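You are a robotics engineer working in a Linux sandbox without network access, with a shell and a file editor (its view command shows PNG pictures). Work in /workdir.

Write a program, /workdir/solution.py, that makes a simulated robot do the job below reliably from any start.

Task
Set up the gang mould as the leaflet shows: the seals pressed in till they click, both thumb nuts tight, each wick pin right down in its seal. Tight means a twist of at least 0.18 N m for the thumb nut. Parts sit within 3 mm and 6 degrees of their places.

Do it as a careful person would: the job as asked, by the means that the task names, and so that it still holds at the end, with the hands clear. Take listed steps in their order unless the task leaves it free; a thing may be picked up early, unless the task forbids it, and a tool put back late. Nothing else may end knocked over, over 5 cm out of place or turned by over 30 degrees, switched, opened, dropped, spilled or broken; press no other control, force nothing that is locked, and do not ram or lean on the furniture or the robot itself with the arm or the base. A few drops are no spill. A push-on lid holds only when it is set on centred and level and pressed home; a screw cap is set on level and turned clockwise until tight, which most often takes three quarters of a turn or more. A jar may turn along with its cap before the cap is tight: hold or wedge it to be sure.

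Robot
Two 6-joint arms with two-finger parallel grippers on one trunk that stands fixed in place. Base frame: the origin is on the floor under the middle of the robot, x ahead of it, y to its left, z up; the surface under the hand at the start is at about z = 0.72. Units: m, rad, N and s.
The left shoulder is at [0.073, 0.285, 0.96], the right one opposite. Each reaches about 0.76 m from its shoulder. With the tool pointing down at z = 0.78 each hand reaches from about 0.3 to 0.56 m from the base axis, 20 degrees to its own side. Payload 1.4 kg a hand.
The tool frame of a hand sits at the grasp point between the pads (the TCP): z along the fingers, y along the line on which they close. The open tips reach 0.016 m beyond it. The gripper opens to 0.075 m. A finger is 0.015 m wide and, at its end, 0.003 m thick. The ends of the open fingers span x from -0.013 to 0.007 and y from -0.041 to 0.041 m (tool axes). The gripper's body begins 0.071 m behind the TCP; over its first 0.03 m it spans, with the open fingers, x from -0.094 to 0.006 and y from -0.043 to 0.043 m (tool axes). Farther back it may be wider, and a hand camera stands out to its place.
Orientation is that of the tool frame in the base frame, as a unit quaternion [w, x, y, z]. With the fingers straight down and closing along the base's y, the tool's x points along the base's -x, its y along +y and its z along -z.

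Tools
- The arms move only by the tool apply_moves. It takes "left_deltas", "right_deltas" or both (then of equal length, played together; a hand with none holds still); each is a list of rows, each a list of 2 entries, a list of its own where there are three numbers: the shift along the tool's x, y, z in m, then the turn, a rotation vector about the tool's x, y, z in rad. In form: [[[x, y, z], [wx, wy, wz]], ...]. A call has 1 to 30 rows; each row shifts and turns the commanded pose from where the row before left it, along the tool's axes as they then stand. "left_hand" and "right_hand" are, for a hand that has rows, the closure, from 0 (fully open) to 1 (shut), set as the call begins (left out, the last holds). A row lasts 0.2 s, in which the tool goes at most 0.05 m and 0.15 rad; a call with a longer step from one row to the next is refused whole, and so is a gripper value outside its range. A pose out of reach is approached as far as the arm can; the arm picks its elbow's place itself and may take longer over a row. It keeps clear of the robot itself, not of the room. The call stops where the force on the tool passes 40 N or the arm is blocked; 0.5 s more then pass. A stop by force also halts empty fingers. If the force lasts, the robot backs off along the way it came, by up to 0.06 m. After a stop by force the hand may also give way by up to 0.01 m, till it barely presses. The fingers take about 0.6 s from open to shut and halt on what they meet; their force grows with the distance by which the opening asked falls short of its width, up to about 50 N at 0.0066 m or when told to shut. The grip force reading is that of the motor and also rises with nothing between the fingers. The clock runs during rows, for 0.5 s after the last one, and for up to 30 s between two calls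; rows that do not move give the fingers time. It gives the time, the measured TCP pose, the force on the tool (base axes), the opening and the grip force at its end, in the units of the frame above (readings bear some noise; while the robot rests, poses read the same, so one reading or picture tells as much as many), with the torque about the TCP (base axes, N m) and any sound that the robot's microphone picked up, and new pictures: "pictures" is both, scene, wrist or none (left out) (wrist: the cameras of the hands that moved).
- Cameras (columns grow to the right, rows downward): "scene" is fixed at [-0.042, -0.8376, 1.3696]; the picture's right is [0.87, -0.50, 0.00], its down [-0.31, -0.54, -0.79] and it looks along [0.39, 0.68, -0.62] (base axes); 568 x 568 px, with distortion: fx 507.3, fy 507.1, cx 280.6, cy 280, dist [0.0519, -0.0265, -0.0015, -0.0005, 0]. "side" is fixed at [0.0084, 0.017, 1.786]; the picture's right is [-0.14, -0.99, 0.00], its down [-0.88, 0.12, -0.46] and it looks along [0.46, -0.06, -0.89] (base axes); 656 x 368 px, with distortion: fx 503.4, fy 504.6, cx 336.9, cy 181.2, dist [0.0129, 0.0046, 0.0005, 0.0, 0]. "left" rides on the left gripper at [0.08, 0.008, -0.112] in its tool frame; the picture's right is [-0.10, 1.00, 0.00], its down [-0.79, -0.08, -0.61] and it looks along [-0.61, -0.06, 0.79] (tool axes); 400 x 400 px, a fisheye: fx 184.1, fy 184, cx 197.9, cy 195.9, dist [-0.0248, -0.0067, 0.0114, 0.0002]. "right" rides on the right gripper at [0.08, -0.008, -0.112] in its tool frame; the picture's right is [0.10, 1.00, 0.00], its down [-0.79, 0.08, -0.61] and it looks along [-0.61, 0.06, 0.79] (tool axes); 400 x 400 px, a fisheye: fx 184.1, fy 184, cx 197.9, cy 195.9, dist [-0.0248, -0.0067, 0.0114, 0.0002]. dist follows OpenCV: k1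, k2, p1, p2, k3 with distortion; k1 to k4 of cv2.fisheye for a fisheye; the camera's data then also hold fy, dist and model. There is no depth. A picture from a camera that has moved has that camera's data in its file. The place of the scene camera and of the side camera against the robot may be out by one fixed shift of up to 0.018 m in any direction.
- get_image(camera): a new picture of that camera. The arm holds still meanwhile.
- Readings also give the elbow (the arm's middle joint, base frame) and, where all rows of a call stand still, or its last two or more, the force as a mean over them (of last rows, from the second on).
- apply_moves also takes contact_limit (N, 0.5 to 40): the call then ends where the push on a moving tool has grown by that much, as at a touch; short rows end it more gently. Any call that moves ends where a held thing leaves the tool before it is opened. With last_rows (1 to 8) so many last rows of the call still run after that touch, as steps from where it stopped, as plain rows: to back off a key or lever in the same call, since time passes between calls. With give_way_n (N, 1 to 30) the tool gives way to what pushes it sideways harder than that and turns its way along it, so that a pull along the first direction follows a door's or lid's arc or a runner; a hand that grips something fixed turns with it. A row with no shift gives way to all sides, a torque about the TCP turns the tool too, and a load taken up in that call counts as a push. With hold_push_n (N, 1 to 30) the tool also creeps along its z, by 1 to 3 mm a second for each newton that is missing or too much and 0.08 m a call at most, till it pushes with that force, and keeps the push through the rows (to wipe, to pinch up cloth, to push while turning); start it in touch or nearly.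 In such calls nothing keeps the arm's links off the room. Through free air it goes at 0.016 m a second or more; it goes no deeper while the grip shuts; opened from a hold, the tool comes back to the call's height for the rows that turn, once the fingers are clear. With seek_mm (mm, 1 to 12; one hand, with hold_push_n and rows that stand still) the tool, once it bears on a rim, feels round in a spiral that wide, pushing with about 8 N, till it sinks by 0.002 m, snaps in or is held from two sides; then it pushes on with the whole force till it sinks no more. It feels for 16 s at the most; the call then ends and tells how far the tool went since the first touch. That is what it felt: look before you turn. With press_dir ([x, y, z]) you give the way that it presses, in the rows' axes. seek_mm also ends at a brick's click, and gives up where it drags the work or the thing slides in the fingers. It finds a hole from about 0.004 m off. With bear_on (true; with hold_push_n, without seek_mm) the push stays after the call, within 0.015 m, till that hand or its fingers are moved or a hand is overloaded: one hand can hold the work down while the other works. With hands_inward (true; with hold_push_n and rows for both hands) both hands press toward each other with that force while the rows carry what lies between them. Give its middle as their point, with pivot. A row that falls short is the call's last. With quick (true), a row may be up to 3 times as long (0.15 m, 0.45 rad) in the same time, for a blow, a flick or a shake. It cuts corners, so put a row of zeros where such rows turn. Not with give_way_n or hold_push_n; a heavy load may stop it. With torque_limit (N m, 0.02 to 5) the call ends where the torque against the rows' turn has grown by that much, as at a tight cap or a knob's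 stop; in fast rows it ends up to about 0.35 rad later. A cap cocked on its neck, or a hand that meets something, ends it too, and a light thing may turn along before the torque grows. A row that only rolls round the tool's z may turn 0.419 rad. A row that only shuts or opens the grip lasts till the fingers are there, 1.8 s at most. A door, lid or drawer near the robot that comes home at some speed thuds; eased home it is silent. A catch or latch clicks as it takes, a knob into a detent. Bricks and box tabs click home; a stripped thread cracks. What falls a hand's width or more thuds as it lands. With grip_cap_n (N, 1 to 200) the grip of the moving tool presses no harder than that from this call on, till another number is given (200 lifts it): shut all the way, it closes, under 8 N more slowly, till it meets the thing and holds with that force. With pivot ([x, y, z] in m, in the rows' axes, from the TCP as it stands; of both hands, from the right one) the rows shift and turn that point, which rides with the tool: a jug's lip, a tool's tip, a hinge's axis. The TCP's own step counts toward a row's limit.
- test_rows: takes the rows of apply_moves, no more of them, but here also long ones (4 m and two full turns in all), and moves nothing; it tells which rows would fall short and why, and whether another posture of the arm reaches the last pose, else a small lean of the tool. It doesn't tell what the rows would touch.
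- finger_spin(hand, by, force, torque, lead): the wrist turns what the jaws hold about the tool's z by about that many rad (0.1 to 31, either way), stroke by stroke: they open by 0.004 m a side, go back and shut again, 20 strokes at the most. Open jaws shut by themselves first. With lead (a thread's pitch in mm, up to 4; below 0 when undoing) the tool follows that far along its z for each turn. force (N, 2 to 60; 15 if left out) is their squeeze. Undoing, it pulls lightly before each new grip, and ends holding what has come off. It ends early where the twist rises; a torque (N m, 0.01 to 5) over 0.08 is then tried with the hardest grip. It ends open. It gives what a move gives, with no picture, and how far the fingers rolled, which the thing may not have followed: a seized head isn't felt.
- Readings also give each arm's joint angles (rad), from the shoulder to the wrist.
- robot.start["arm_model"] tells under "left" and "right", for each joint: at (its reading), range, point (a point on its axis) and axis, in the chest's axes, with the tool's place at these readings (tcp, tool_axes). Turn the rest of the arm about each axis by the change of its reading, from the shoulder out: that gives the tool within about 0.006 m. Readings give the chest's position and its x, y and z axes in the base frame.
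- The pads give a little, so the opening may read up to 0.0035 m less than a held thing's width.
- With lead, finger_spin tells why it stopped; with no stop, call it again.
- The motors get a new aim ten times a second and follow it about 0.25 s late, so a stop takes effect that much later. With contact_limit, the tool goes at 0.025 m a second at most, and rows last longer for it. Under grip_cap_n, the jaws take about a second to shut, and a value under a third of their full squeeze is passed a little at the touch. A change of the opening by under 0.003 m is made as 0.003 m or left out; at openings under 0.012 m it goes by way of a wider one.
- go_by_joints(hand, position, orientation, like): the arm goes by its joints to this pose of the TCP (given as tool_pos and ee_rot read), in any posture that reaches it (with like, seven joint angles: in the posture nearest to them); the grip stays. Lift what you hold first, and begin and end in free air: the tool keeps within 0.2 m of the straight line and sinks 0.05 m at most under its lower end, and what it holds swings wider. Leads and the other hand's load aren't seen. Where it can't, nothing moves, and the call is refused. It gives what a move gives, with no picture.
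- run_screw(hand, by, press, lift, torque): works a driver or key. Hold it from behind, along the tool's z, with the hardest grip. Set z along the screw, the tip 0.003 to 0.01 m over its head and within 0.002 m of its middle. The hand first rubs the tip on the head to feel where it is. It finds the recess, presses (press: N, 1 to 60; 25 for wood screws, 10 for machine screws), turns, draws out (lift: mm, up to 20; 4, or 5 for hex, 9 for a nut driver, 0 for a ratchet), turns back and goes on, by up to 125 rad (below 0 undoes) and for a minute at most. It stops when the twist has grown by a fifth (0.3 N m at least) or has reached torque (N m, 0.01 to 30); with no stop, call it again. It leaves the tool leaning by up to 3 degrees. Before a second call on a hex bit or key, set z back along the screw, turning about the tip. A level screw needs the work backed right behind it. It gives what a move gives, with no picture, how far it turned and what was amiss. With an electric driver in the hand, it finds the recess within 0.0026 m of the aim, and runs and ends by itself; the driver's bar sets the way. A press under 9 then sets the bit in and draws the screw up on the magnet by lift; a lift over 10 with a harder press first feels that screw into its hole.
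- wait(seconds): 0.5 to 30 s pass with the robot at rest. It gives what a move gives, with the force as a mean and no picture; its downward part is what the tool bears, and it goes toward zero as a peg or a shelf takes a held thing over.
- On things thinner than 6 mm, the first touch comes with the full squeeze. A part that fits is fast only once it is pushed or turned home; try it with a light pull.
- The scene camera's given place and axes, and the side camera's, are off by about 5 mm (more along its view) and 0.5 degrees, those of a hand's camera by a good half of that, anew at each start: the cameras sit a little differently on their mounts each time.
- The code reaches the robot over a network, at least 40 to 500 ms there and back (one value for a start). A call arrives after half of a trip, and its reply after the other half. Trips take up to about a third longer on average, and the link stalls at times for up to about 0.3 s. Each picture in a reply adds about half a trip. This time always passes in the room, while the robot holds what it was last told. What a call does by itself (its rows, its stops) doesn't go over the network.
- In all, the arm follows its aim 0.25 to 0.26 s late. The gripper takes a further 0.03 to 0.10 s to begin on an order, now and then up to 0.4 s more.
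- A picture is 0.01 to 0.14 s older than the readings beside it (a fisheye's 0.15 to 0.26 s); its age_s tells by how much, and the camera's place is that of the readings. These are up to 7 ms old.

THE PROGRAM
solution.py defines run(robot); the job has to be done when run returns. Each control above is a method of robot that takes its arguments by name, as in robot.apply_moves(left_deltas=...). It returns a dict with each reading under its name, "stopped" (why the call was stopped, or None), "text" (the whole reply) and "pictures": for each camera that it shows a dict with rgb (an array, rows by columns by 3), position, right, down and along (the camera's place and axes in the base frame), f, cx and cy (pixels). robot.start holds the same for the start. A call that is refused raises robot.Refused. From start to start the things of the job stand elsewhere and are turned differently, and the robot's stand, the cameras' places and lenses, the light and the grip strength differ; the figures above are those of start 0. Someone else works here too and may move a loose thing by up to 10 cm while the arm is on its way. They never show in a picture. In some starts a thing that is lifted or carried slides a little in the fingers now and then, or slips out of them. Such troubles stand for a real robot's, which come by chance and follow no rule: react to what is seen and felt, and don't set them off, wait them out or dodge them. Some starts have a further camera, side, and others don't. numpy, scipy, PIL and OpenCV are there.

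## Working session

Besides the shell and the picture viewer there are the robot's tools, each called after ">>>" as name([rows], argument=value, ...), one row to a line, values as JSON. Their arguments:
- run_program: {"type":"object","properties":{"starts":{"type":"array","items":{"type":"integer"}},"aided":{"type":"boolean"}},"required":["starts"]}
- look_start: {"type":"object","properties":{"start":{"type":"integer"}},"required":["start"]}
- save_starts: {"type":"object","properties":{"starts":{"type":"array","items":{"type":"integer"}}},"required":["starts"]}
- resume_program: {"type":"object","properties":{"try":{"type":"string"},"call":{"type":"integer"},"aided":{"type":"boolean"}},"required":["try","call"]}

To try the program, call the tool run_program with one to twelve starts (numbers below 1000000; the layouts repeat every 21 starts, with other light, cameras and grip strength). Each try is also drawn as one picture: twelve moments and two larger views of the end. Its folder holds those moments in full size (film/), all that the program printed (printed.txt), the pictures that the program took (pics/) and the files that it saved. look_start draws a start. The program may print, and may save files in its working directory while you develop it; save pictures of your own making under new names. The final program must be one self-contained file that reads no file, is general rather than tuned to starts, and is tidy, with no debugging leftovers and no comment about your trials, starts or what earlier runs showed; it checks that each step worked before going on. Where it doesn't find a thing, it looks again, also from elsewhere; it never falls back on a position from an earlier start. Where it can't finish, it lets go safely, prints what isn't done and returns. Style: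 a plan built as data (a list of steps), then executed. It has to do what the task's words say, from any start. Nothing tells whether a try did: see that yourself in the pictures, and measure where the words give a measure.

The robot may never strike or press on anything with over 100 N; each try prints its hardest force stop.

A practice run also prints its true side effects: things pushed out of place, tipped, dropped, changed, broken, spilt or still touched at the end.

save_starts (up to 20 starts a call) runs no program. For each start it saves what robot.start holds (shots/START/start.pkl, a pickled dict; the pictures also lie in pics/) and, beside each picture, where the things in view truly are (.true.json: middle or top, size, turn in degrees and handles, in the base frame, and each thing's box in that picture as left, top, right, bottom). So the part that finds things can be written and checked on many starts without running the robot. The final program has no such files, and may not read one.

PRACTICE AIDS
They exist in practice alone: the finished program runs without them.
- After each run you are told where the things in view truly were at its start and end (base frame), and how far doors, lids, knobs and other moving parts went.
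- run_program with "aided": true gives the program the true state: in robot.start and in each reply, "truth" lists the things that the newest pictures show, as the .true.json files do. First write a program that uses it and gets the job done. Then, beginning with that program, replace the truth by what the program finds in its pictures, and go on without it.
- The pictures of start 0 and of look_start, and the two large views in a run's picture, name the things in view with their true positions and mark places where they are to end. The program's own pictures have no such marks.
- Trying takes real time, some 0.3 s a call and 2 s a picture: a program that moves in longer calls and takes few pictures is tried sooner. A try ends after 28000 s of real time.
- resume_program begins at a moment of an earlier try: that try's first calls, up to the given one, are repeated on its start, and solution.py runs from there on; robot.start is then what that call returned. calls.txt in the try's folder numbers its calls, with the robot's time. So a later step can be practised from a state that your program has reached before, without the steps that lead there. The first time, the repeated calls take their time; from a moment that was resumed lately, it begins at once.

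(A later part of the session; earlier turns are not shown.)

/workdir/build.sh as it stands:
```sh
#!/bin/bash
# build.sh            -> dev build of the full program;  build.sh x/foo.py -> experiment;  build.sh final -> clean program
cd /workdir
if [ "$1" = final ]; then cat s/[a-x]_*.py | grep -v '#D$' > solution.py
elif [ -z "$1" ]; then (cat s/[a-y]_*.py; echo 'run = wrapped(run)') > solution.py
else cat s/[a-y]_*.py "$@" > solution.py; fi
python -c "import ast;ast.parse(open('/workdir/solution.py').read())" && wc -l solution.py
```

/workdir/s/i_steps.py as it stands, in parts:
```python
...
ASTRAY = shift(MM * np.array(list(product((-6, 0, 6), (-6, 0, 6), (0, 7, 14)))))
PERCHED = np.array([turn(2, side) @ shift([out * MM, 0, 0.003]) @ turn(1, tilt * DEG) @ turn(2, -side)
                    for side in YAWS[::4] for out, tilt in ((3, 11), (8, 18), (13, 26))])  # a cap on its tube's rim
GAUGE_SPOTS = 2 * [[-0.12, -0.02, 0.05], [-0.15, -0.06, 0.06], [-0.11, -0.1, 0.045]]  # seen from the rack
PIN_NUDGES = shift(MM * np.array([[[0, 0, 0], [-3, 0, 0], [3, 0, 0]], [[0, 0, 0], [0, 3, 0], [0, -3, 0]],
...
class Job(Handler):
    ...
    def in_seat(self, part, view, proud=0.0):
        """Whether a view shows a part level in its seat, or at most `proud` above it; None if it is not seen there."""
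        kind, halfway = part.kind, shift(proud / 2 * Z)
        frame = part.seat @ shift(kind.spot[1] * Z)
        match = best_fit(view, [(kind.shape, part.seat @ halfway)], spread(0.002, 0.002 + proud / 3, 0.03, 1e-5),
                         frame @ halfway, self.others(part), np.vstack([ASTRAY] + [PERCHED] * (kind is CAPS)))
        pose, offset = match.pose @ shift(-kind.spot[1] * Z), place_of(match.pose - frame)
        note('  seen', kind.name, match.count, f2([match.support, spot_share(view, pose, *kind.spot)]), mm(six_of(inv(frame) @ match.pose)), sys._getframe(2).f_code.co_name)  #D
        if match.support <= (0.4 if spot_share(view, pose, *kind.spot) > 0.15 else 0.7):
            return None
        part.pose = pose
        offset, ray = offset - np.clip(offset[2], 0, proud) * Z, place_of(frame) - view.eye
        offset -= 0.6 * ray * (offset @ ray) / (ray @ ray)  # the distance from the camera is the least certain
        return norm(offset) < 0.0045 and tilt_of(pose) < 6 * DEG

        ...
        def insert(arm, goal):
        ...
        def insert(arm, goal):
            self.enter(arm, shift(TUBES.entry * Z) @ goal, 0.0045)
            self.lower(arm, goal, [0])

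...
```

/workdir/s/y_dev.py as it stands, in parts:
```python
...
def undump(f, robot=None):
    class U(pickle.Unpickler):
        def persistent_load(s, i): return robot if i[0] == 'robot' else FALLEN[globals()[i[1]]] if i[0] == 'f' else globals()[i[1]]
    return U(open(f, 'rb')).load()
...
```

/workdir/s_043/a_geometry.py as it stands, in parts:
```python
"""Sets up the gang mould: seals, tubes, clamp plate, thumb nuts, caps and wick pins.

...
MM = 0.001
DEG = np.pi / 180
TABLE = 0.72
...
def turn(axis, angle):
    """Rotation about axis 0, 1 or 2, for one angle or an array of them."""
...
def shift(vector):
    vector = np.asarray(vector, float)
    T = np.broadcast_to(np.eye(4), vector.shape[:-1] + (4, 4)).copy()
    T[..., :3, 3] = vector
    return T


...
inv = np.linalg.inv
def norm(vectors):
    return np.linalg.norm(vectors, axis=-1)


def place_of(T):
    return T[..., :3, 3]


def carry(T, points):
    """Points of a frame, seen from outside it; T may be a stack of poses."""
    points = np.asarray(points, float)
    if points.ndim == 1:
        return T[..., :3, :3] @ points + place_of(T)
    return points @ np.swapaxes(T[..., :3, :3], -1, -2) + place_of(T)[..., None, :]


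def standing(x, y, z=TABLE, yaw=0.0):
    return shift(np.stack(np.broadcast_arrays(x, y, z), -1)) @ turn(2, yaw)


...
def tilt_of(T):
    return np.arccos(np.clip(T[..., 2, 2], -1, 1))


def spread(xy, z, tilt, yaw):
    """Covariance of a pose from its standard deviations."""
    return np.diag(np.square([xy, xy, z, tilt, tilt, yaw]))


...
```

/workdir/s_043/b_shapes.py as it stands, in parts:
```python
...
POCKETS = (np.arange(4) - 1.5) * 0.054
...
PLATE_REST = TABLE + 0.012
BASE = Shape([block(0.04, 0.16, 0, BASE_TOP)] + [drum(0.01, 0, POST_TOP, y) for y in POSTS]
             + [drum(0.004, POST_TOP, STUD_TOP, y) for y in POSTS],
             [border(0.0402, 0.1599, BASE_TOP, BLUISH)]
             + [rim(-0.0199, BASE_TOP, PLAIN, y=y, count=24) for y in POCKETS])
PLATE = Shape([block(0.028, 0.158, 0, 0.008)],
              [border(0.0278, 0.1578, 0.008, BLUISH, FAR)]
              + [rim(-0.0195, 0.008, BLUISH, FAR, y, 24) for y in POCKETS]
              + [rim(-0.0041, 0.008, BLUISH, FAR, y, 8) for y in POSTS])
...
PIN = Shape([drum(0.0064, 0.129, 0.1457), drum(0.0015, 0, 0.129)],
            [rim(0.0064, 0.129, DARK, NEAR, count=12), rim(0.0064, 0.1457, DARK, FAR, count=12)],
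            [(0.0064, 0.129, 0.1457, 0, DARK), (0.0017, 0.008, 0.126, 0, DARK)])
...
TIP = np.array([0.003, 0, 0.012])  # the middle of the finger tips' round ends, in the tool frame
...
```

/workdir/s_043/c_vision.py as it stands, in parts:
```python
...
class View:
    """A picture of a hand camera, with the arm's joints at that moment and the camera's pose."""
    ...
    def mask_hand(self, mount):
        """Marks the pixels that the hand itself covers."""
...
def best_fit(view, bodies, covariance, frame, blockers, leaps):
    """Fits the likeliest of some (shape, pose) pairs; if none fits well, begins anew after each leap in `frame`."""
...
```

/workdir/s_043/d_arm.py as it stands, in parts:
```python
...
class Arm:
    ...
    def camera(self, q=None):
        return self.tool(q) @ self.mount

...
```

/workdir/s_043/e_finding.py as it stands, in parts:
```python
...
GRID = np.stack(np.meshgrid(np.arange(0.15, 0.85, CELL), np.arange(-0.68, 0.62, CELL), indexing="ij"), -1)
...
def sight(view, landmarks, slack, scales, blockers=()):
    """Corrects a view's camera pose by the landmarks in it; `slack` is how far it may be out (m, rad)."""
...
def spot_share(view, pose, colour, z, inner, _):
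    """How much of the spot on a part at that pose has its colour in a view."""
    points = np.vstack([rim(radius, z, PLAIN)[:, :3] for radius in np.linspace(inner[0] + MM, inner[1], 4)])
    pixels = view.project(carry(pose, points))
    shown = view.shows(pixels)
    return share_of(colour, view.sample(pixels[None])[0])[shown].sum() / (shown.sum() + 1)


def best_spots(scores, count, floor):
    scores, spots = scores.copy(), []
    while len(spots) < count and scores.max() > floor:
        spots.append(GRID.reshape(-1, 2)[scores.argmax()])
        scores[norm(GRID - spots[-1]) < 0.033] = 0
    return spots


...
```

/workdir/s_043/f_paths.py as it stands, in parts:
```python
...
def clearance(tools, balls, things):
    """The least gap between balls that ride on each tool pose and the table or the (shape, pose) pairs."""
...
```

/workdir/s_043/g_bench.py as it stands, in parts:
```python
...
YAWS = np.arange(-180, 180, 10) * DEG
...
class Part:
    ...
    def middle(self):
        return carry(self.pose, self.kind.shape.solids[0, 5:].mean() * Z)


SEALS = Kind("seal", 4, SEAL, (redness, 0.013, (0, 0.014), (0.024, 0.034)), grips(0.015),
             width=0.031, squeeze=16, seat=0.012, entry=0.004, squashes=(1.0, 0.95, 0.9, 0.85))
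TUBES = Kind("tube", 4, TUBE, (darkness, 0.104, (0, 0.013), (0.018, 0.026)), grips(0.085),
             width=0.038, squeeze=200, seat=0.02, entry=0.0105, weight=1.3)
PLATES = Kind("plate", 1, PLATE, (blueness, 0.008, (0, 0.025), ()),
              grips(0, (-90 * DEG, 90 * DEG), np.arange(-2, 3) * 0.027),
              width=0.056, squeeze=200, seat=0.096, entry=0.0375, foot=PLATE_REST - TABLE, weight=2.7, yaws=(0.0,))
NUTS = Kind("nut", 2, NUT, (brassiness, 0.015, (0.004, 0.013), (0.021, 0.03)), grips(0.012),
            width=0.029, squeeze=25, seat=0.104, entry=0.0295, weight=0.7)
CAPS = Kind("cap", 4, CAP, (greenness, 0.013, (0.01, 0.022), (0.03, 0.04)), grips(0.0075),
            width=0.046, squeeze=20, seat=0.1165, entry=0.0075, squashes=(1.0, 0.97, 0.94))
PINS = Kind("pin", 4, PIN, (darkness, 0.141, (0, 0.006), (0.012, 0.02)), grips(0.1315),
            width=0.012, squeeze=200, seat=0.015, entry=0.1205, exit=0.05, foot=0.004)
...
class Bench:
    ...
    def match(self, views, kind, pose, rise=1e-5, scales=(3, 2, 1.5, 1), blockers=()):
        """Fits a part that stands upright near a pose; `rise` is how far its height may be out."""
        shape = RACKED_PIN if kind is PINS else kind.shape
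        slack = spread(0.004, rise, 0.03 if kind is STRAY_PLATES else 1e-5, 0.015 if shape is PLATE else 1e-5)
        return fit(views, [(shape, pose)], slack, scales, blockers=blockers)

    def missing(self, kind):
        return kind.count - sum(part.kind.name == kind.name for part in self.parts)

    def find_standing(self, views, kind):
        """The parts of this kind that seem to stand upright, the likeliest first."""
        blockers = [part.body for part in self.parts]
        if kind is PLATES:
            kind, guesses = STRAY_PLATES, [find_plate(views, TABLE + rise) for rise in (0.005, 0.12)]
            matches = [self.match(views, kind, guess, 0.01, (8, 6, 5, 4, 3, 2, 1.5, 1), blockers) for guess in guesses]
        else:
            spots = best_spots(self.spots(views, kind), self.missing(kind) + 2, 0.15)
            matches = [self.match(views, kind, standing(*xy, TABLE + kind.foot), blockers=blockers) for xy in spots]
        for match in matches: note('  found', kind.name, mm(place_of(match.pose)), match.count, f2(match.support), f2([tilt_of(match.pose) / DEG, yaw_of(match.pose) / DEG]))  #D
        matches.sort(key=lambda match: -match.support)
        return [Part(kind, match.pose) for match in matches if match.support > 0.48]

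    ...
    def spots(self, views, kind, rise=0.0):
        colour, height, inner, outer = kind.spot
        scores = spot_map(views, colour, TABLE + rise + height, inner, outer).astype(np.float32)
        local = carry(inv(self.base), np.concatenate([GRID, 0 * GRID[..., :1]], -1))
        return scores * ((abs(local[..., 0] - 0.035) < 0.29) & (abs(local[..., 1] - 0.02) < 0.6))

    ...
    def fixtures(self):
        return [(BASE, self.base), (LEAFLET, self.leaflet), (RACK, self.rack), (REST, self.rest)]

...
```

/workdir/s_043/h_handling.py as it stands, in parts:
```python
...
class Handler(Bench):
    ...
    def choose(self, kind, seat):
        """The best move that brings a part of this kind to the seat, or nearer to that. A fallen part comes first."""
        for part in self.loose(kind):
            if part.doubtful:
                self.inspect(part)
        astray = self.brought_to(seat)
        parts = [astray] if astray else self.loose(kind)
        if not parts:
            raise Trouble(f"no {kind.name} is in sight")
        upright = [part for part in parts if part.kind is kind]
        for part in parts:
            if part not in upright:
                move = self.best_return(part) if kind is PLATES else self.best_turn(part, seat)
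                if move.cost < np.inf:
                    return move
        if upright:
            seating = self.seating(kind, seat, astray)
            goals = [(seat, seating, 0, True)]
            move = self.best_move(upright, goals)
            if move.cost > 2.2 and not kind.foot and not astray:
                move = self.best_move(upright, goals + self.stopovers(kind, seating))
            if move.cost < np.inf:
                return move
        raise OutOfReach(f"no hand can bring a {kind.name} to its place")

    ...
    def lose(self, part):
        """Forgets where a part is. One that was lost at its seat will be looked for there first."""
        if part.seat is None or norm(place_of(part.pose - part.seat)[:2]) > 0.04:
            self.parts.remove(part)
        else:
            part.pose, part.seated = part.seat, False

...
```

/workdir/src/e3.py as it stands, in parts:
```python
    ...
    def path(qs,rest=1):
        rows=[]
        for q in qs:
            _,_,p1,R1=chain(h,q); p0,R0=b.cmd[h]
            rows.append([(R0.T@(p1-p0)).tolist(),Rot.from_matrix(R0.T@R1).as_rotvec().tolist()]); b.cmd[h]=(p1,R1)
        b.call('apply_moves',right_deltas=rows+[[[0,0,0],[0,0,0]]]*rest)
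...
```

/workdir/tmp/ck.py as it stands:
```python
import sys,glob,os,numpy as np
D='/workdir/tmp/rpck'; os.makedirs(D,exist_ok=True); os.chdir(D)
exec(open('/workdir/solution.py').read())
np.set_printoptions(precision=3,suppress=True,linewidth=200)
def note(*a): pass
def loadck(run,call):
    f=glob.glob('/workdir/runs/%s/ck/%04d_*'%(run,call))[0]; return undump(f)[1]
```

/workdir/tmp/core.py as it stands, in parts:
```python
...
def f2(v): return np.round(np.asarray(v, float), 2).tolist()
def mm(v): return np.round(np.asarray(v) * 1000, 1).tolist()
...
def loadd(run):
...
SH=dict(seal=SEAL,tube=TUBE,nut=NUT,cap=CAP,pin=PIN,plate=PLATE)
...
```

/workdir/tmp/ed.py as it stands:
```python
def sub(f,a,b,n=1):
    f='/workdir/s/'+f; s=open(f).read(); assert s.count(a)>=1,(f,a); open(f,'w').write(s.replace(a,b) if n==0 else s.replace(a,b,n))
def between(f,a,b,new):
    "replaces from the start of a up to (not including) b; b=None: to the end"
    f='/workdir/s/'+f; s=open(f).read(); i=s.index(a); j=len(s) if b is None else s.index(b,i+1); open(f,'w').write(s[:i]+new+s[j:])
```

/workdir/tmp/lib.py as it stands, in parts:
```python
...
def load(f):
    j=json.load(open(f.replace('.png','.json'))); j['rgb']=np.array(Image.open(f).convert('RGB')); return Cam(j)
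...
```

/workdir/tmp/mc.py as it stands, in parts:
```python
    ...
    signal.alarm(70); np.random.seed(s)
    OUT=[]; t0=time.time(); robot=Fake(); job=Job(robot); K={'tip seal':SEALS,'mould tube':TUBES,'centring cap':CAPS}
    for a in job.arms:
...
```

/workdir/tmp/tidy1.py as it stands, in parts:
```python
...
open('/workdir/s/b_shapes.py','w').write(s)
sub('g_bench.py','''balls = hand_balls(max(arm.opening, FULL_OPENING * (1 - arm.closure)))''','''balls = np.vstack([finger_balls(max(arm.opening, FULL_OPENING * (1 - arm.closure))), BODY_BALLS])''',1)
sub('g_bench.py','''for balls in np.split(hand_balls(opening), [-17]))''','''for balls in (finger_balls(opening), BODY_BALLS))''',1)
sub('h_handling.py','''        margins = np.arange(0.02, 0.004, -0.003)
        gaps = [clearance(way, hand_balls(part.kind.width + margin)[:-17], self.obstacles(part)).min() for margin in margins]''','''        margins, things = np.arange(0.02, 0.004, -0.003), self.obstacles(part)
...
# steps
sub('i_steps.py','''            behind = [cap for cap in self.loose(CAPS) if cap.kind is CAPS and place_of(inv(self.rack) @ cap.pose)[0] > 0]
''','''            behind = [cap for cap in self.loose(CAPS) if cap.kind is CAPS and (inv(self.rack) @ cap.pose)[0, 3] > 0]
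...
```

View /workdir/tmp/b.png

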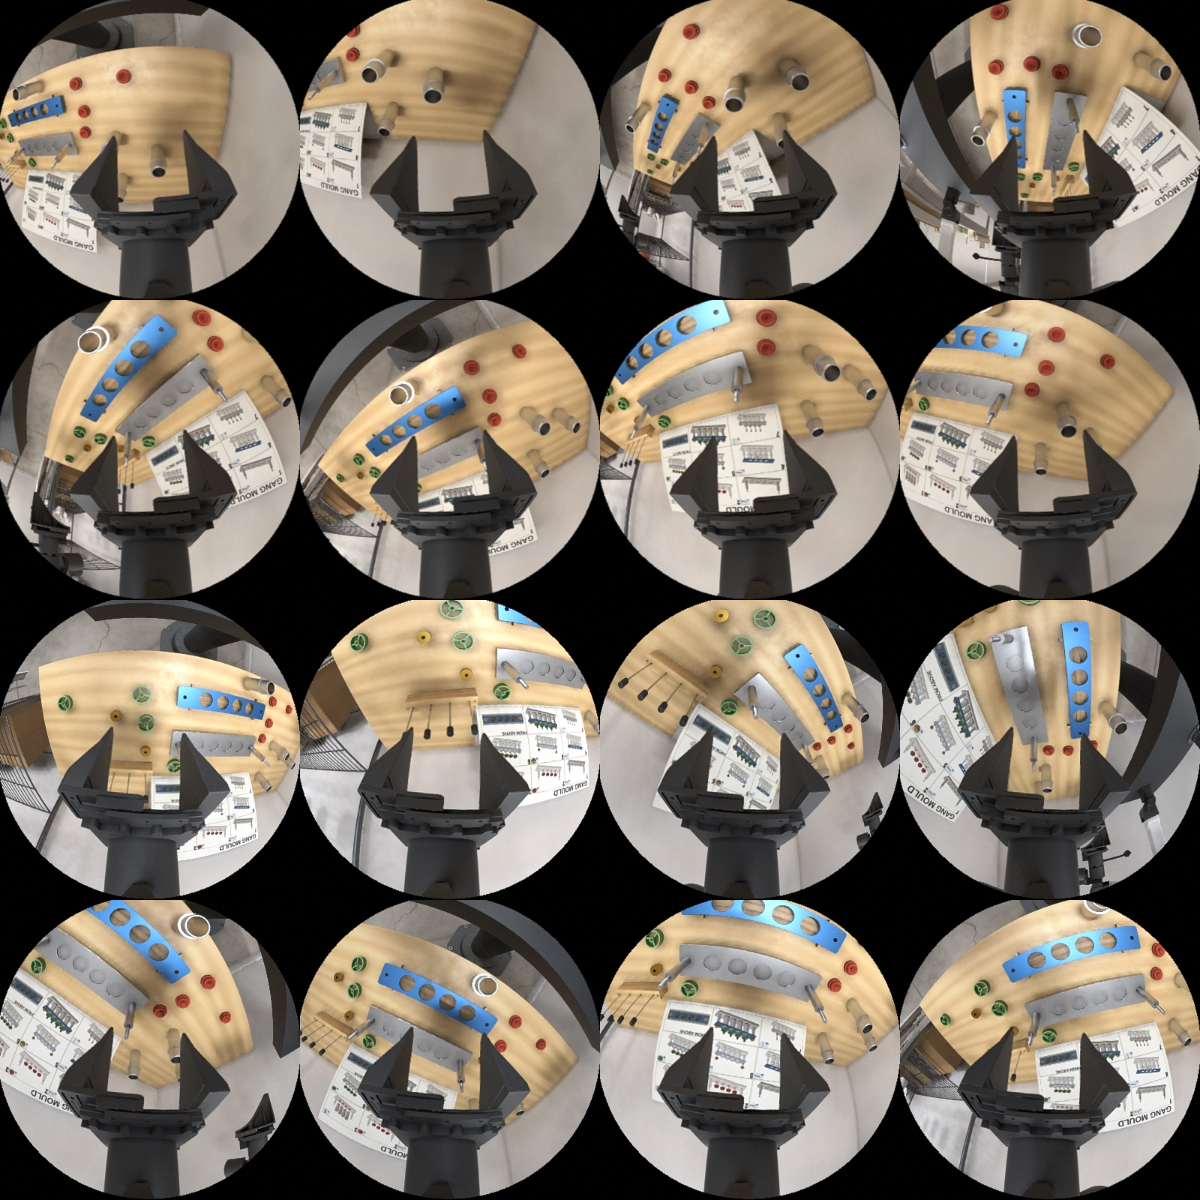

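```bash
cd /workdir && ./build.sh >/dev/null && cat > tmp/surv2.py <<'EOF'
exec(open('/workdir/tmp/ck.py').read())
import json,pickle
from PIL import Image
def survey_views(run):
    f=sorted(glob.glob('/workdir/runs/%s/ck/*survey*'%run))[0]; n,job=undump(f)
    log=pickle.load(open('/workdir/runs/%s/log.pkl'%run,'rb')); V=[]
    for p in sorted(glob.glob('/workdir/runs/%s/pics/*.png'%run)):
        k,side=os.path.basename(p)[:-4].split('_'); k=int(k)
        if not 0<k<=36 or len(V)>=16: continue
        J=json.load(open(p[:-3]+'json')); J['rgb']=np.array(Image.open(p).convert('RGB')); arm=[a for a in job.arms if a.side==side][0]
        arm.reading=log[k][2]; v=View(J,side,arm.q,arm.opening); v.mask_hand(arm.mount); v.pose=arm.camera(v.q)
        sight(v,[(PLATE,job.rest),(BASE,job.base)],(0.001,0.002),(2,1.5,1),()); V.append(v)
    return job,V
def truths(s):
    out={}
    for f in glob.glob('/workdir/shots/%d/pics/*.true.json'%(s%21)):
        for t in json.load(open(f))['things']: out[(t['name'],tuple(t['centre']))]=t
    return list(out.values())
EOF
cat > tmp/surv3.py <<'EOF'
exec(open('/workdir/tmp/surv2.py').read())
for run in sys.argv[1:]:
    job,V=survey_views(run); T=truths(int(run.split('start')[1]))
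    p=[t for t in T if t['name']=='clamp plate'][0]; G=job.rest@inv(standing(*p['centre'][:2],PLATE_REST,(p['yaw']+90)*DEG))
    row=[]
    tubes=[carry(G,t['centre'])[:2] for t in T if t['name']=='mould tube']
    for label,S in (('dark',job.spots(V,TUBES)),('grey',job.spots(V,replace(TUBES,spot=(greyness,0.075,(0,0.02),(0.035,0.045)))))):
        B=best_spots(S,14,0.02); sc=[S[norm(GRID-b)<MM].max() for b in B]
        row.append(label+' '+' '.join(('*' if min(norm(b-t) for t in tubes)<0.012 else '+' if min(norm(b-t) for t in tubes)<0.03 else '')+'%.2f'%s for b,s in zip(B,sc))[:62])
    print(run[:3],run[9:],len(tubes),' | '.join(row),flush=True)
EOF
(python tmp/surv3.py 045_start210 045_start212 045_start214 045_start216 $(ls runs | grep -E '^038_') > tmp/s1.txt 2>&1 &  python tmp/surv3.py $(ls runs | grep -E '^03[2]_') 029_start147 > tmp/s2.txt 2>&1; wait); cat tmp/s1.txt tmp/s2.txt
```

```text
045 210 4 dark 0.23 +0.22 0.19 0.19 0.19 0.17 *0.17 0.15 0.15 0.15 0.14 0.13  | grey 0.20 0.15 0.15 0.12 0.11 0.10 0.08 0.07 0.07 0.06 0.06 0.06 0.
045 212 4 dark 0.34 *0.27 0.25 0.20 0.19 0.16 0.13 0.11 0.10 0.10 0.10 0.10 0 | grey 0.31 0.31 0.23 0.23 0.21 0.18 *0.18 0.14 0.12 0.12 0.10 0.09 0
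045 214 4 dark 0.28 0.27 0.23 0.22 *0.19 0.18 0.17 0.17 0.15 0.15 0.15 0.13 * | grey 0.21 0.18 0.16 0.15 0.13 0.13 0.13 0.12 0.10 0.09 0.09 0.08 0.
045 216 4 dark 0.30 0.22 0.19 *0.18 0.17 0.16 0.15 0.14 0.14 0.14 0.13 *0.13  | grey 0.20 0.20 0.19 0.18 0.16 0.15 0.15 0.13 0.12 0.11 0.10 0.09 0.
038 182 4 dark 0.22 0.22 0.21 *0.18 0.17 0.17 0.17 0.17 0.15 0.13 0.13 *0.12  | grey 0.50 0.34 0.31 0.27 0.18 0.08 0.08 0.07 0.07 0.07 0.07 0.06 0.
038 185 4 dark 0.43 0.24 0.22 0.22 *0.21 0.20 *0.19 0.17 0.17 0.16 0.15 0.13  | grey 0.32 0.24 0.14 0.14 0.11 0.10 0.10 0.09 0.09 0.08 0.08 0.08 0.
038 186 4 dark 0.46 0.24 0.24 0.22 0.19 0.16 *0.16 0.15 0.15 *0.15 0.14 0.14  | grey 0.31 0.29 0.19 0.16 0.15 0.13 0.12 0.11 0.11 0.10 0.10 0.09 0.
038 187 4 dark 0.42 0.32 0.29 *0.22 0.22 0.22 0.18 0.16 0.16 0.15 0.14 0.14 0 | grey 0.30 0.25 0.20 +0.14 0.14 0.13 0.13 0.11 0.09 0.09 0.08 0.08 0
038 188 4 dark 0.39 0.32 0.28 0.20 0.17 0.17 0.14 0.14 0.13 0.13 0.13 0.13 0. | grey 0.27 0.17 0.12 0.11 0.11 0.11 0.11 0.10 0.09 0.08 0.08 0.08 0.
038 189 4 dark +0.25 0.21 *0.20 0.20 0.19 0.19 0.18 0.17 0.15 0.14 0.14 0.14  | grey 0.19 0.16 0.15 0.12 0.11 0.11 0.10 0.09 0.09 +0.09 0.09 0.09 0
038 193 4 dark 0.35 0.27 0.25 0.24 0.23 0.19 0.17 0.17 *0.17 0.16 0.15 0.15 0 | grey 0.25 0.25 0.23 0.14 0.14 0.14 0.12 0.10 0.10 0.09 0.08 0.08 0.
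038 195 4 dark 0.26 0.20 0.19 0.18 *0.18 0.18 0.15 0.15 0.14 *0.14 0.14 0.13  | grey 0.22 0.17 0.16 0.13 0.12 *0.12 0.12 0.11 0.11 0.10 0.08 0.08 0
038 196 4 dark 0.38 0.24 0.24 0.22 0.19 0.18 0.18 0.17 0.15 0.15 0.14 0.14 0. | grey 0.31 0.24 0.17 0.13 0.12 0.10 0.09 0.08 0.07 +0.07 0.07 0.06 0
038 197 4 dark 0.26 0.21 *0.16 0.15 0.15 0.15 *0.14 0.14 0.13 0.11 0.11 0.10  | grey 0.28 0.19 0.17 0.14 0.13 0.12 0.11 0.10 0.10 0.09 0.09 0.09 0.
038 198 4 dark *0.22 *0.18 0.16 0.15 0.15 0.14 0.14 0.13 0.13 0.13 0.13 *0.12 | grey 0.19 0.15 0.15 0.14 0.12 *0.10 0.09 0.08 0.08 0.08 0.08 0.08 0
038 199 4 dark 0.29 0.29 0.18 0.17 0.16 0.15 *0.15 0.12 0.12 0.12 0.11 0.11 0 | grey 0.25 0.25 0.23 0.22 0.15 0.09 0.09 0.07 0.07 0.07 0.07 0.07 0.
032 156 4 dark *0.18 *0.17 0.16 0.15 0.14 0.13 0.13 0.12 0.12 0.11 0.11 0.11  | grey 0.19 0.18 +0.15 0.15 0.14 0.11 0.10 0.10 0.10 0.09 0.08 0.08 0
032 160 4 dark 0.31 0.27 0.23 *0.22 0.20 0.19 0.18 *0.16 0.14 0.13 0.12 0.11  | grey 0.24 0.21 0.18 0.18 0.18 *0.17 0.16 0.15 *0.14 0.14 0.14 0.13 
032 161 4 dark 0.22 0.20 0.18 0.18 0.17 *0.17 0.16 0.16 0.16 0.16 0.16 *0.15  | grey 0.60 0.34 0.27 0.22 0.14 0.14 0.11 0.11 0.10 0.09 0.08 0.07 0.
032 162 4 dark 0.25 0.22 0.21 0.17 0.17 0.16 0.16 0.15 *0.15 0.13 0.13 0.11 0 | grey 0.27 0.24 0.17 0.16 0.15 0.15 0.12 0.10 0.09 0.08 0.08 0.08 0.
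032 163 4 dark *0.30 0.27 0.19 0.18 0.17 0.14 0.14 0.13 0.11 *0.10 0.10 0.10  | grey 0.20 0.20 0.19 0.18 0.17 0.17 *0.17 0.17 0.16 0.15 0.14 0.13 0
032 164 4 dark 0.37 0.28 0.27 0.23 0.21 0.18 *0.17 0.17 0.17 0.17 *0.16 0.15  | grey 0.38 0.23 0.21 0.18 0.15 0.14 0.14 0.11 0.10 0.10 0.09 0.09 0.
032 165 4 dark 0.45 0.27 0.25 0.17 0.17 *0.16 0.15 0.14 *0.14 0.14 0.13 0.12  | grey 0.31 0.24 0.23 0.23 0.18 0.17 0.14 0.13 0.12 0.12 0.11 0.11 0.
032 166 4 dark 0.27 *0.26 0.21 0.21 0.19 0.19 0.18 0.12 0.11 0.11 0.11 0.11 0 | grey 0.26 +0.16 0.14 0.10 0.10 0.08 0.07 0.06 0.05 +0.05 0.05 0.04 
032 167 4 dark 0.47 0.22 0.21 0.21 0.17 0.16 0.15 *0.15 0.14 0.14 0.13 0.12 0 | grey 0.16 0.12 0.12 0.11 0.10 0.09 0.08 0.08 0.07 0.07 0.05 0.05 0.
032 173 4 dark 0.29 0.27 0.21 *0.21 *0.19 0.18 0.18 0.13 0.13 *0.12 0.12 0.11 | grey 0.29 0.28 0.21 0.19 0.17 0.16 0.16 0.16 0.15 0.15 0.15 0.14 0.
032 175 4 dark 0.38 0.24 0.23 0.23 0.19 0.18 0.18 0.18 0.15 0.15 0.13 0.13 0. | grey 0.34 0.31 0.20 0.15 0.09 0.09 0.09 0.08 0.08 0.08 0.08 0.08 0.
032 178 4 dark 0.21 0.21 0.20 0.20 0.17 0.17 0.17 *0.17 0.13 0.12 0.12 0.12 0 | grey 0.09 0.08 0.07 0.06 0.06 0.06 0.06 0.06 0.05 +0.05 0.04 0.04 0
029 147 4 dark +0.28 0.22 0.21 0.19 0.18 *0.18 0.16 0.16 0.16 0.15 0.14 0.13  | grey 0.19 0.18 0.18 0.15 0.14 0.13 +0.11 0.10 0.09 0.09 0.08 0.08 0
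```

```bash
cd /workdir && python -c "
import pickle
log=pickle.load(open('runs/045_start210/log.pkl','rb'))
print([i for i,e in enumerate(log[:40]) if e[1].get('pictures')])"; ls runs/045_start210/pics | grep png | head -24 | tr '\n' ' '
```

```text
[4, 6, 8, 10, 12, 14, 16, 18, 21, 23, 25, 27, 29, 31, 33, 35, 38]
000_left.png 000_right.png 000_scene.png 000_side.png 004_left.png 007_left.png 009_left.png 012_left.png 014_left.png 017_left.png 019_left.png 022_left.png 026_right.png 028_right.png 031_right.png 033_right.png 036_right.png 038_right.png 041_right.png 043_right.png 048_right.png 050_right.png 056_right.png 059_right.png 
```

```bash
cd /workdir && python - <<'EOF'
s=open('tmp/surv2.py').read()
s=s.replace("""    for p in sorted(glob.glob('/workdir/runs/%s/pics/*.png'%run)):
        k,side=os.path.basename(p)[:-4].split('_'); k=int(k)
        if not 0<k<=36 or len(V)>=16: continue
""","""    ks=[i for i,e in enumerate(log[:40]) if e[1].get('pictures')][:16]
    for k,p in zip(ks,[p for p in sorted(glob.glob('/workdir/runs/%s/pics/*.png'%run)) if '/000_' not in p]):
        side=os.path.basename(p)[:-4].split('_')[1]
""")
open('tmp/surv2.py','w').write(s)
EOF
(python tmp/surv3.py 045_start210 045_start212 045_start214 045_start216 $(ls runs | grep -E '^038_') > tmp/s1.txt 2>&1 &  python tmp/surv3.py $(ls runs | grep -E '^03[2]_') 029_start147 > tmp/s2.txt 2>&1; wait); cat tmp/s1.txt tmp/s2.txt
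```

```text
045 210 4 dark *0.85 *0.82 *0.72 0.37 0.33 0.32 0.26 *0.26 0.23 0.17 0.14 0.1 | grey +0.39 *0.31 0.27 0.25 +0.24 0.21 0.20 0.20 0.20 0.20 0.19 0.19
045 212 4 dark *0.82 *0.81 *0.75 *0.61 0.33 0.26 0.25 0.21 0.21 0.16 0.14 0.1 | grey *0.48 +0.41 0.39 0.37 0.36 *0.35 *0.34 0.25 0.24 0.23 0.22 0.2
045 214 4 dark *0.83 *0.82 *0.75 *0.74 0.26 0.24 0.23 0.23 0.16 0.15 0.15 0.1 | grey +0.40 0.38 +0.31 *0.30 +0.27 0.26 0.24 0.23 0.23 0.23 0.22 0.2
045 216 4 dark *0.89 *0.88 *0.54 *0.50 0.33 0.32 0.22 0.19 0.19 0.16 0.15 0.1 | grey *0.30 0.25 0.25 0.25 0.25 0.24 0.23 0.22 0.22 0.22 0.22 0.21 +
038 182 4 dark *0.82 *0.79 *0.79 *0.63 0.25 0.20 0.19 0.16 0.13 0.12 0.11 0.1 | grey 0.31 0.30 0.29 0.27 0.26 +0.25 0.24 0.22 0.22 +0.22 0.21 0.21 
038 185 4 dark *0.81 *0.81 *0.67 *0.63 0.34 0.30 0.24 0.24 0.23 0.23 0.16 0.1 | grey 0.30 0.28 0.27 0.25 0.25 0.21 0.18 0.17 0.17 0.15 0.14 0.13 0.
038 186 4 dark *0.86 *0.81 *0.64 *0.61 0.30 0.29 0.28 0.25 0.25 0.22 0.20 0.1 | grey 0.32 0.25 0.24 0.23 0.23 0.23 0.23 0.22 0.21 0.21 0.20 0.19 0.
038 187 4 dark *0.88 *0.78 *0.74 *0.49 0.37 0.35 0.31 0.30 0.28 0.23 0.22 0.2 | grey *0.40 0.38 0.29 *0.28 0.26 0.25 0.24 0.22 0.22 0.21 0.20 0.20 
038 188 4 dark *0.84 *0.78 *0.61 *0.46 0.34 0.30 0.24 0.23 0.22 0.22 0.21 0.2 | grey 0.44 0.31 *0.30 0.26 0.24 0.23 *0.23 0.22 0.22 0.22 0.21 0.21 
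038 189 4 dark *0.85 *0.83 *0.72 0.42 *0.35 0.34 0.33 0.26 0.23 0.20 0.18 0.1 | grey +0.48 *0.37 0.32 0.29 *0.28 0.25 0.22 0.21 0.21 0.20 0.20 0.20
038 193 4 dark *0.84 *0.84 *0.84 *0.81 0.31 0.27 0.26 0.25 0.17 0.15 0.15 0.1 | grey +0.56 *0.38 *0.38 0.36 *0.30 0.29 0.26 0.23 0.22 0.22 0.21 0.2
038 195 4 dark *0.88 *0.83 *0.57 *0.55 0.31 0.29 0.19 0.19 0.18 0.17 0.16 0.1 | grey +0.46 *0.38 0.26 0.26 0.24 0.24 *0.23 0.23 0.22 0.21 0.21 *0.2
038 196 4 dark *0.83 *0.74 *0.61 *0.45 0.34 0.33 0.28 0.21 0.19 0.19 0.18 0.1 | grey 0.43 +0.43 +0.42 *0.39 0.29 0.28 0.26 0.25 0.24 0.21 0.20 0.20
038 197 4 dark *0.73 *0.72 *0.51 *0.51 0.30 0.29 0.25 0.20 0.16 0.16 0.13 0.1 | grey 0.36 0.28 0.26 0.26 0.24 0.24 0.23 0.23 0.22 0.22 +0.21 0.21 0
038 198 4 dark *0.83 *0.76 *0.62 *0.59 0.34 0.32 0.31 0.28 0.25 0.18 0.17 0.1 | grey *0.37 *0.35 *0.29 0.26 0.25 0.24 0.24 0.21 0.21 0.20 0.19 0.19
038 199 4 dark *0.84 *0.82 *0.79 *0.40 0.32 0.31 0.29 0.28 0.18 0.16 0.14 0.1 | grey +0.52 0.38 0.33 0.29 0.29 *0.28 *0.27 0.27 0.24 0.23 0.23 0.21
032 156 4 dark *0.72 *0.69 *0.54 *0.48 0.34 0.31 0.28 0.27 0.25 0.16 0.16 0.1 | grey *0.40 *0.37 *0.34 0.32 0.25 0.24 0.23 0.21 0.21 0.21 0.21 0.20
032 160 4 dark *0.88 *0.78 *0.70 *0.48 0.28 0.22 0.21 0.21 0.19 0.13 0.12 0.1 | grey +0.56 *0.40 0.36 0.35 +0.25 0.24 0.24 0.23 0.22 0.22 0.22 0.22
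032 161 4 dark *0.76 *0.74 *0.69 *0.59 0.24 0.21 0.20 0.13 0.12 0.11 0.11 0.1 | grey +0.32 0.32 0.27 0.26 0.24 0.24 0.24 0.22 0.22 +0.22 0.21 0.21 
032 162 4 dark *0.81 *0.75 *0.73 *0.56 0.28 0.27 0.23 0.22 0.18 0.15 0.14 0.1 | grey 0.35 +0.33 *0.32 +0.29 0.28 0.24 0.22 0.21 0.21 0.18 0.18 0.18
032 163 4 dark *0.75 *0.71 *0.60 *0.47 0.29 0.28 0.27 0.26 0.22 0.20 0.20 0.1 | grey *0.62 *0.54 0.42 0.41 0.40 +0.40 *0.39 0.39 0.36 0.36 0.35 0.3
032 164 4 dark *0.88 *0.85 *0.81 *0.65 0.31 0.31 0.26 0.26 0.25 0.21 0.17 0.1 | grey *0.29 +0.27 +0.26 *0.25 0.23 0.23 0.21 0.21 0.21 0.19 0.19 0.1
032 165 4 dark *0.85 *0.85 *0.64 *0.63 0.37 0.29 0.27 0.27 0.26 0.22 0.18 0.1 | grey *0.51 *0.49 +0.30 0.23 0.23 0.23 0.21 0.21 0.20 0.20 0.20 0.18
032 166 4 dark *0.83 *0.72 *0.71 *0.48 0.37 0.31 0.25 0.24 0.23 0.23 0.20 0.1 | grey *0.48 *0.33 *0.24 0.21 0.18 0.17 0.15 *0.15 0.15 0.15 0.13 0.1
032 167 4 dark *0.90 *0.79 *0.72 *0.44 0.40 0.32 0.29 0.24 0.22 0.20 0.19 0.1 | grey *0.30 0.26 *0.24 0.24 0.21 0.21 0.21 0.20 0.20 0.20 0.19 0.17 
032 173 4 dark *0.73 *0.73 *0.73 *0.66 0.31 0.29 0.24 0.23 0.22 0.21 0.21 0.2 | grey *0.59 *0.48 *0.40 0.34 0.33 0.31 0.31 0.30 0.30 0.29 0.28 0.28
032 175 4 dark *0.85 *0.79 *0.65 *0.56 0.34 0.29 0.26 0.22 0.21 0.20 0.17 0.1 | grey 0.45 0.34 *0.33 +0.33 +0.26 0.23 0.23 0.22 0.21 0.21 0.20 0.20
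032 178 4 dark *0.86 *0.83 *0.82 *0.40 0.31 0.29 0.28 0.26 0.24 0.18 0.14 0.1 | grey 0.34 0.31 0.29 0.29 *0.27 0.25 +0.25 0.24 0.22 0.22 0.21 0.20 
029 147 4 dark *0.85 *0.79 *0.73 0.38 *0.36 0.35 0.31 0.27 0.22 0.18 0.16 0.1 | grey +0.47 *0.45 0.31 *0.26 0.26 0.25 0.22 0.22 0.22 0.21 0.20 0.20
```

```bash
cd /workdir && cat > tmp/surv4.py <<'EOF'
exec(open('/workdir/tmp/surv2.py').read())
for run in sys.argv[1:]:
    job,V=survey_views(run); row=[]
    keep=[p for p in job.parts if p.kind in (PLATES,PINS)]; allp=list(job.parts); job.parts=keep
    for kind in (TUBES,SEALS,CAPS,NUTS):
        S=job.spots(V,kind); B=best_spots(S,kind.count+6,0.12); out=[]
        for b in B:
            m=job.match(V,kind,standing(*b,TABLE),blockers=[p.body for p in job.parts]); part=Part(kind,m.pose)
            free=clearance(shift(part.middle),np.zeros((1,4)),job.fixtures()[:2]+[p.body for p in job.parts])>0.001
            if free: out.append((m.support,S[norm(GRID-b)<MM].max()))
        out.sort(reverse=True); n=kind.count
        row.append('%s %d worst %.2f spot %.2f next %s'%(kind.name,len(B),out[n-1][0],min(o[1] for o in out[:n]),'%.2f/%.2f'%out[n] if len(out)>n else '-        '))
        job.parts=job.parts+[p for p in allp if p.kind is kind]
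    print(run[:3],run[9:],' | '.join(row),flush=True)
EOF
(python tmp/surv4.py 045_start210 045_start212 045_start214 045_start216 $(ls runs | grep -E '^038_') > tmp/s1.txt 2>&1 &  python tmp/surv4.py $(ls runs | grep -E '^03[2]_') 029_start147 > tmp/s2.txt 2>&1; wait); cat tmp/s1.txt tmp/s2.txt
```

```text
045 210 tube 10 worst 0.72 spot 0.26 next 0.40/0.26 | seal 4 worst 0.69 spot 0.92 next -         | cap 5 worst 0.66 spot 0.67 next -         | nut 7 worst 0.74 spot 0.51 next -        
045 212 tube 10 worst 0.70 spot 0.61 next 0.36/0.21 | seal 4 worst 0.59 spot 0.89 next -         | cap 5 worst 0.65 spot 0.69 next -         | nut 4 worst 0.80 spot 0.43 next -        
045 214 tube 10 worst 0.60 spot 0.74 next 0.29/0.16 | seal 4 worst 0.52 spot 0.92 next -         | cap 5 worst 0.49 spot 0.64 next -         | nut 5 worst 0.76 spot 0.58 next -        
045 216 tube 10 worst 0.71 spot 0.50 next 0.37/0.19 | seal 4 worst 0.66 spot 0.92 next -         | cap 6 worst 0.59 spot 0.59 next -         | nut 7 worst 0.82 spot 0.43 next -        
038 182 tube 10 worst 0.68 spot 0.63 next 0.33/0.19 | seal 4 worst 0.58 spot 0.94 next -         | cap 5 worst 0.59 spot 0.60 next -         | nut 5 worst 0.74 spot 0.56 next -        
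038 185 tube 10 worst 0.62 spot 0.63 next 0.26/0.24 | seal 4 worst 0.48 spot 0.95 next -         | cap 4 worst 0.45 spot 0.51 next -         | nut 4 worst 0.73 spot 0.59 next -        
038 186 tube 10 worst 0.65 spot 0.61 next 0.43/0.25 | seal 4 worst 0.57 spot 0.95 next -         | cap 4 worst 0.68 spot 0.59 next -         | nut 8 worst 0.76 spot 0.60 next 0.38/0.15
038 187 tube 10 worst 0.76 spot 0.49 next 0.41/0.35 | seal 4 worst 0.67 spot 0.91 next -         | cap 5 worst 0.77 spot 0.59 next -         | nut 8 worst 0.79 spot 0.58 next 0.36/0.15
038 188 tube 10 worst 0.67 spot 0.46 next 0.35/0.34 | seal 4 worst 0.49 spot 0.95 next -         | cap 5 worst 0.58 spot 0.66 next -         | nut 8 worst 0.73 spot 0.57 next 0.34/0.15
038 189 tube 10 worst 0.81 spot 0.35 next 0.41/0.20 | seal 4 worst 0.69 spot 0.91 next -         | cap 5 worst 0.76 spot 0.64 next -         | nut 6 worst 0.74 spot 0.50 next -        
038 193 tube 10 worst 0.72 spot 0.81 next 0.35/0.15 | seal 4 worst 0.64 spot 0.91 next -         | cap 5 worst 0.64 spot 0.58 next -         | nut 8 worst 0.82 spot 0.59 next 0.35/0.12
038 195 tube 10 worst 0.66 spot 0.55 next 0.28/0.17 | seal 4 worst 0.57 spot 0.91 next -         | cap 5 worst 0.51 spot 0.63 next -         | nut 6 worst 0.80 spot 0.51 next 0.33/0.15
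038 196 tube 10 worst 0.65 spot 0.45 next 0.40/0.33 | seal 4 worst 0.61 spot 0.86 next -         | cap 6 worst 0.36 spot 0.49 next -         | nut 6 worst 0.68 spot 0.46 next 0.34/0.13
038 197 tube 10 worst 0.71 spot 0.51 next 0.30/0.20 | seal 4 worst 0.60 spot 0.94 next -         | cap 5 worst 0.64 spot 0.61 next -         | nut 7 worst 0.83 spot 0.59 next 0.40/0.13
038 198 tube 10 worst 0.71 spot 0.59 next 0.33/0.32 | seal 4 worst 0.55 spot 0.86 next -         | cap 6 worst 0.68 spot 0.63 next -         | nut 6 worst 0.80 spot 0.43 next 0.41/0.13
038 199 tube 10 worst 0.70 spot 0.40 next 0.35/0.32 | seal 4 worst 0.51 spot 0.92 next -         | cap 5 worst 0.62 spot 0.51 next -         | nut 5 worst 0.79 spot 0.61 next -        
032 156 tube 10 worst 0.66 spot 0.48 next 0.31/0.25 | seal 4 worst 0.51 spot 0.86 next -         | cap 5 worst 0.61 spot 0.61 next -         | nut 5 worst 0.76 spot 0.47 next -        
032 160 tube 10 worst 0.68 spot 0.48 next 0.40/0.22 | seal 4 worst 0.59 spot 0.92 next -         | cap 5 worst 0.61 spot 0.65 next -         | nut 5 worst 0.81 spot 0.56 next -        
032 161 tube 8 worst 0.66 spot 0.59 next 0.32/0.13 | seal 4 worst 0.56 spot 0.94 next -         | cap 5 worst 0.61 spot 0.59 next -         | nut 6 worst 0.74 spot 0.50 next 0.34/0.13
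032 162 tube 10 worst 0.54 spot 0.56 next 0.33/0.28 | seal 4 worst 0.47 spot 0.92 next -         | cap 4 worst 0.55 spot 0.63 next -         | nut 4 worst 0.74 spot 0.59 next -        
032 163 tube 10 worst 0.60 spot 0.47 next 0.31/0.22 | seal 4 worst 0.56 spot 0.81 next -         | cap 6 worst 0.54 spot 0.58 next -         | nut 5 worst 0.74 spot 0.44 next -        
032 164 tube 10 worst 0.75 spot 0.65 next 0.35/0.21 | seal 4 worst 0.67 spot 0.91 next -         | cap 5 worst 0.64 spot 0.68 next -         | nut 7 worst 0.83 spot 0.60 next 0.35/0.17
032 165 tube 10 worst 0.62 spot 0.63 next 0.41/0.27 | seal 4 worst 0.57 spot 0.91 next -         | cap 4 worst 0.70 spot 0.58 next -         | nut 8 worst 0.76 spot 0.57 next 0.36/0.16
032 166 tube 10 worst 0.72 spot 0.48 next 0.32/0.23 | seal 4 worst 0.56 spot 0.85 next -         | cap 4 worst 0.62 spot 0.79 next -         | nut 7 worst 0.78 spot 0.48 next -        
032 167 tube 10 worst 0.67 spot 0.44 next 0.38/0.24 | seal 4 worst 0.53 spot 0.94 next -         | cap 4 worst 0.60 spot 0.51 next -         | nut 8 worst 0.74 spot 0.58 next 0.34/0.12
032 173 tube 10 worst 0.58 spot 0.66 next 0.38/0.21 | seal 4 worst 0.47 spot 0.76 next -         | cap 5 worst 0.57 spot 0.70 next -         | nut 6 worst 0.67 spot 0.50 next -        
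032 175 tube 10 worst 0.65 spot 0.56 next 0.34/0.34 | seal 4 worst 0.63 spot 0.88 next -         | cap 6 worst 0.32 spot 0.51 next -         | nut 8 worst 0.74 spot 0.44 next 0.38/0.17
032 178 tube 10 worst 0.77 spot 0.40 next 0.41/0.31 | seal 4 worst 0.51 spot 0.95 next -         | cap 5 worst 0.68 spot 0.37 next -         | nut 5 worst 0.81 spot 0.57 next -        
029 147 tube 10 worst 0.71 spot 0.36 next 0.44/0.18 | seal 4 worst 0.60 spot 0.92 next -         | cap 4 worst 0.64 spot 0.64 next -         | nut 7 worst 0.72 spot 0.53 next -        
```

```bash
cd /workdir && python - <<'EOF'
import sys; sys.path.insert(0,'tmp')
from ed import *
between('i_steps.py','PERCHED = ','GAUGE_SPOTS','''ASKEW = {kind: [turn(2, side) @ shift([out * MM, 0, up * MM]) @ turn(1, tilt * DEG) @ turn(2, -side)
                for side, (out, up, tilt) in product(YAWS[::4], ways)]
         for kind, ways in ((CAPS, [(3, 3, 11), (8, 3, 18), (13, 3, 26)]),  # perched on the rim of its tube
                            (PINS, [(10, 0, 4), (16, 0, 6.5), (13, 7, 5)]))}  # leaning beside the hub of its cap
''')
sub('i_steps.py','np.vstack([ASTRAY] + [PERCHED] * (kind is CAPS))','np.array([*ASTRAY, *ASKEW.get(kind, ())])')
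sub('g_bench.py','self.missing(kind) + 2, 0.15)','self.missing(kind) + 6, 0.15)')
sub('h_handling.py','''                if move.cost < np.inf:
                    return move
        if upright:''','''                if move.cost < np.inf:
                    return move
                if not upright:  # it may not be what or where it seems
                    self.mirages.append(part.middle[:2])
                    self.lose(part)
        if upright:''')
EOF
cat > tmp/pinchk.py <<'EOF'
exec(open('/workdir/tmp/core.py').read())
import ast,re
rows=[]
for run in sorted(glob.glob('runs/038_start*')+glob.glob('runs/032_start*')+glob.glob('runs/045_start*')):
    L=open(run+'/notes.txt').read().split('\n'); D=loadd(run)
    for i,l in enumerate(L):
        if l.startswith('   look'): n=int(l.split()[1]); ll=l
        if l.startswith('  seen cap') and l.endswith('insert'):
            v=D[n]; tip=carry(v.tool,TIP); P=min((p for k,p in v.parts if k=='pin'),key=lambda p:norm(carry(p,0.1315*Z)-tip))
            c=np.array(ast.literal_eval(re.findall(r'\[[^\]]*\]',ll)[0]))*MM; h=carry(inv(v.base),carry(P,0.1315*Z)+c); y=POCKETS[abs(POCKETS-h[1]).argmin()]
            print('held',run[5:],n,mm(h-[0,y,0.1465]))
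        if l.startswith('  seen pin'):
            v=D[n]; bodies=[(k,SH[k],p) for k,p in v.parts]; tip=carry(v.tool,[0,0,0.05])
            y=POCKETS[np.argmin([norm((place_of(v.base@shift([0,y,0]))-tip)[:2]) for y in POCKETS])]
            seat=v.base@shift([0,y,PINS.seat]); frame=seat@shift(0.141*Z); me=min((b for b in bodies if b[0]=='pin'),key=lambda b:norm(place_of(b[2]-seat)))
            m=best_fit(v,[(PIN,seat)],spread(0.002,0.002,0.03,1e-5),frame,[(s,p) for k,s,p in bodies if p is not me[2]],np.array([*ASTRAY,*ASKEW[PINS]]))
            pose,off=m.pose@shift(-0.141*Z),place_of(m.pose-frame); ray=place_of(frame)-v.eye; o2=off-0.6*ray*(off@ray)/(ray@ray)
            rows.append([m.count,m.support,spot_share(v,pose,*PINS.spot),norm(off)*1e3,norm(o2)*1e3,tilt_of(pose)/DEG])
            if m.support<0.5 or norm(off)>0.004: print(run,n,f2(rows[-1]),l[10:70])
print(len(rows)); print(np.percentile(rows,[0,5,50,95,100],axis=0))
EOF
python tmp/pinchk.py
```

```text
runs/038_start182 654 [24.0, 0.75, 0.96, 9.11, 3.77, 0.32]  24 [0.75, 0.96] [5.7, 6.4, -3.1, -4.7, -2.9, -0.0]
runs/038_start195 816 [24.0, 0.42, 0.97, 1.5, 1.47, 0.2]  24 [0.42, 0.97] [0.5, -1.1, -0.8, -3.1, -1.6, -0.0]
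held 045_start212 573 [1.0, 1.2, -0.2]
held 045_start212 603 [0.1, 0.2, 0.1]
held 045_start212 644 [-1.8, -0.1, -0.5]
held 045_start212 673 [3.3, 3.9, 6.0]
runs/045_start212 677 [28.0, 0.68, 0.95, 16.72, 11.85, 6.23]  26 [0.58, 0.15] [4.7, -0.9, -2.4, -6.5, -2.6, 0.0] put
runs/045_start212 679 [21.0, 0.76, 0.77, 17.48, 15.73, 6.91]  25 [0.56, 0.0] [6.2, 9.3, 14.8, 2.6, 1.9, 0.0] put
runs/045_start212 681 [28.0, 0.86, 0.95, 17.44, 9.91, 6.87]  28 [0.54, 0.93] [6.0, 7.5, 1.7, -0.8, -7.2, -0.0] put
runs/045_start212 687 [24.0, 0.83, 0.95, 18.24, 17.81, 6.11]  26 [0.5, 0.0] [6.3, 0.1, 0.5, 2.9, 0.6, 0.0] put
runs/045_start212 690 [28.0, 0.86, 0.96, 18.74, 18.58, 7.02]  26 [0.5, 0.0] [5.2, -1.2, 0.1, 1.1, 1.8, -0.0] put
runs/045_start212 693 [22.0, 0.73, 0.97, 16.51, 12.37, 6.83]  26 [0.27, 0.52] [-0.6, -0.4, -1.0, -2.2, 0.4, 0.0] put
held 045_start214 682 [0.6, 1.0, -0.8]
runs/045_start214 686 [24.0, 0.92, 0.94, 8.83, 3.71, 0.19]  24 [0.92, 0.94] [7.2, 4.1, -3.1, 1.2, 3.0, -0.0] put
held 045_start214 710 [-0.7, -1.1, -1.1]
held 045_start214 749 [0.0, -0.2, 0.4]
held 045_start214 790 [0.6, -0.3, -1.1]
held 045_start216 654 [0.3, 0.5, 2.4]
held 045_start216 683 [-0.8, 0.3, -1.1]
held 045_start216 720 [-0.0, -0.2, -0.8]
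held 045_start216 759 [0.8, 0.6, -0.3]
109
[[21.      0.4167  0.7746  0.5047  0.2232  0.0358]
 [24.      0.5833  0.8995  1.0325  0.5962  0.097 ]
 [26.      0.8077  0.9535  1.5377  1.2321  0.2722]
 [26.      0.9615  0.9758 13.5509  7.4566  3.9881]
 [28.      1.      0.9837 18.7379 18.5777  7.0203]]
```

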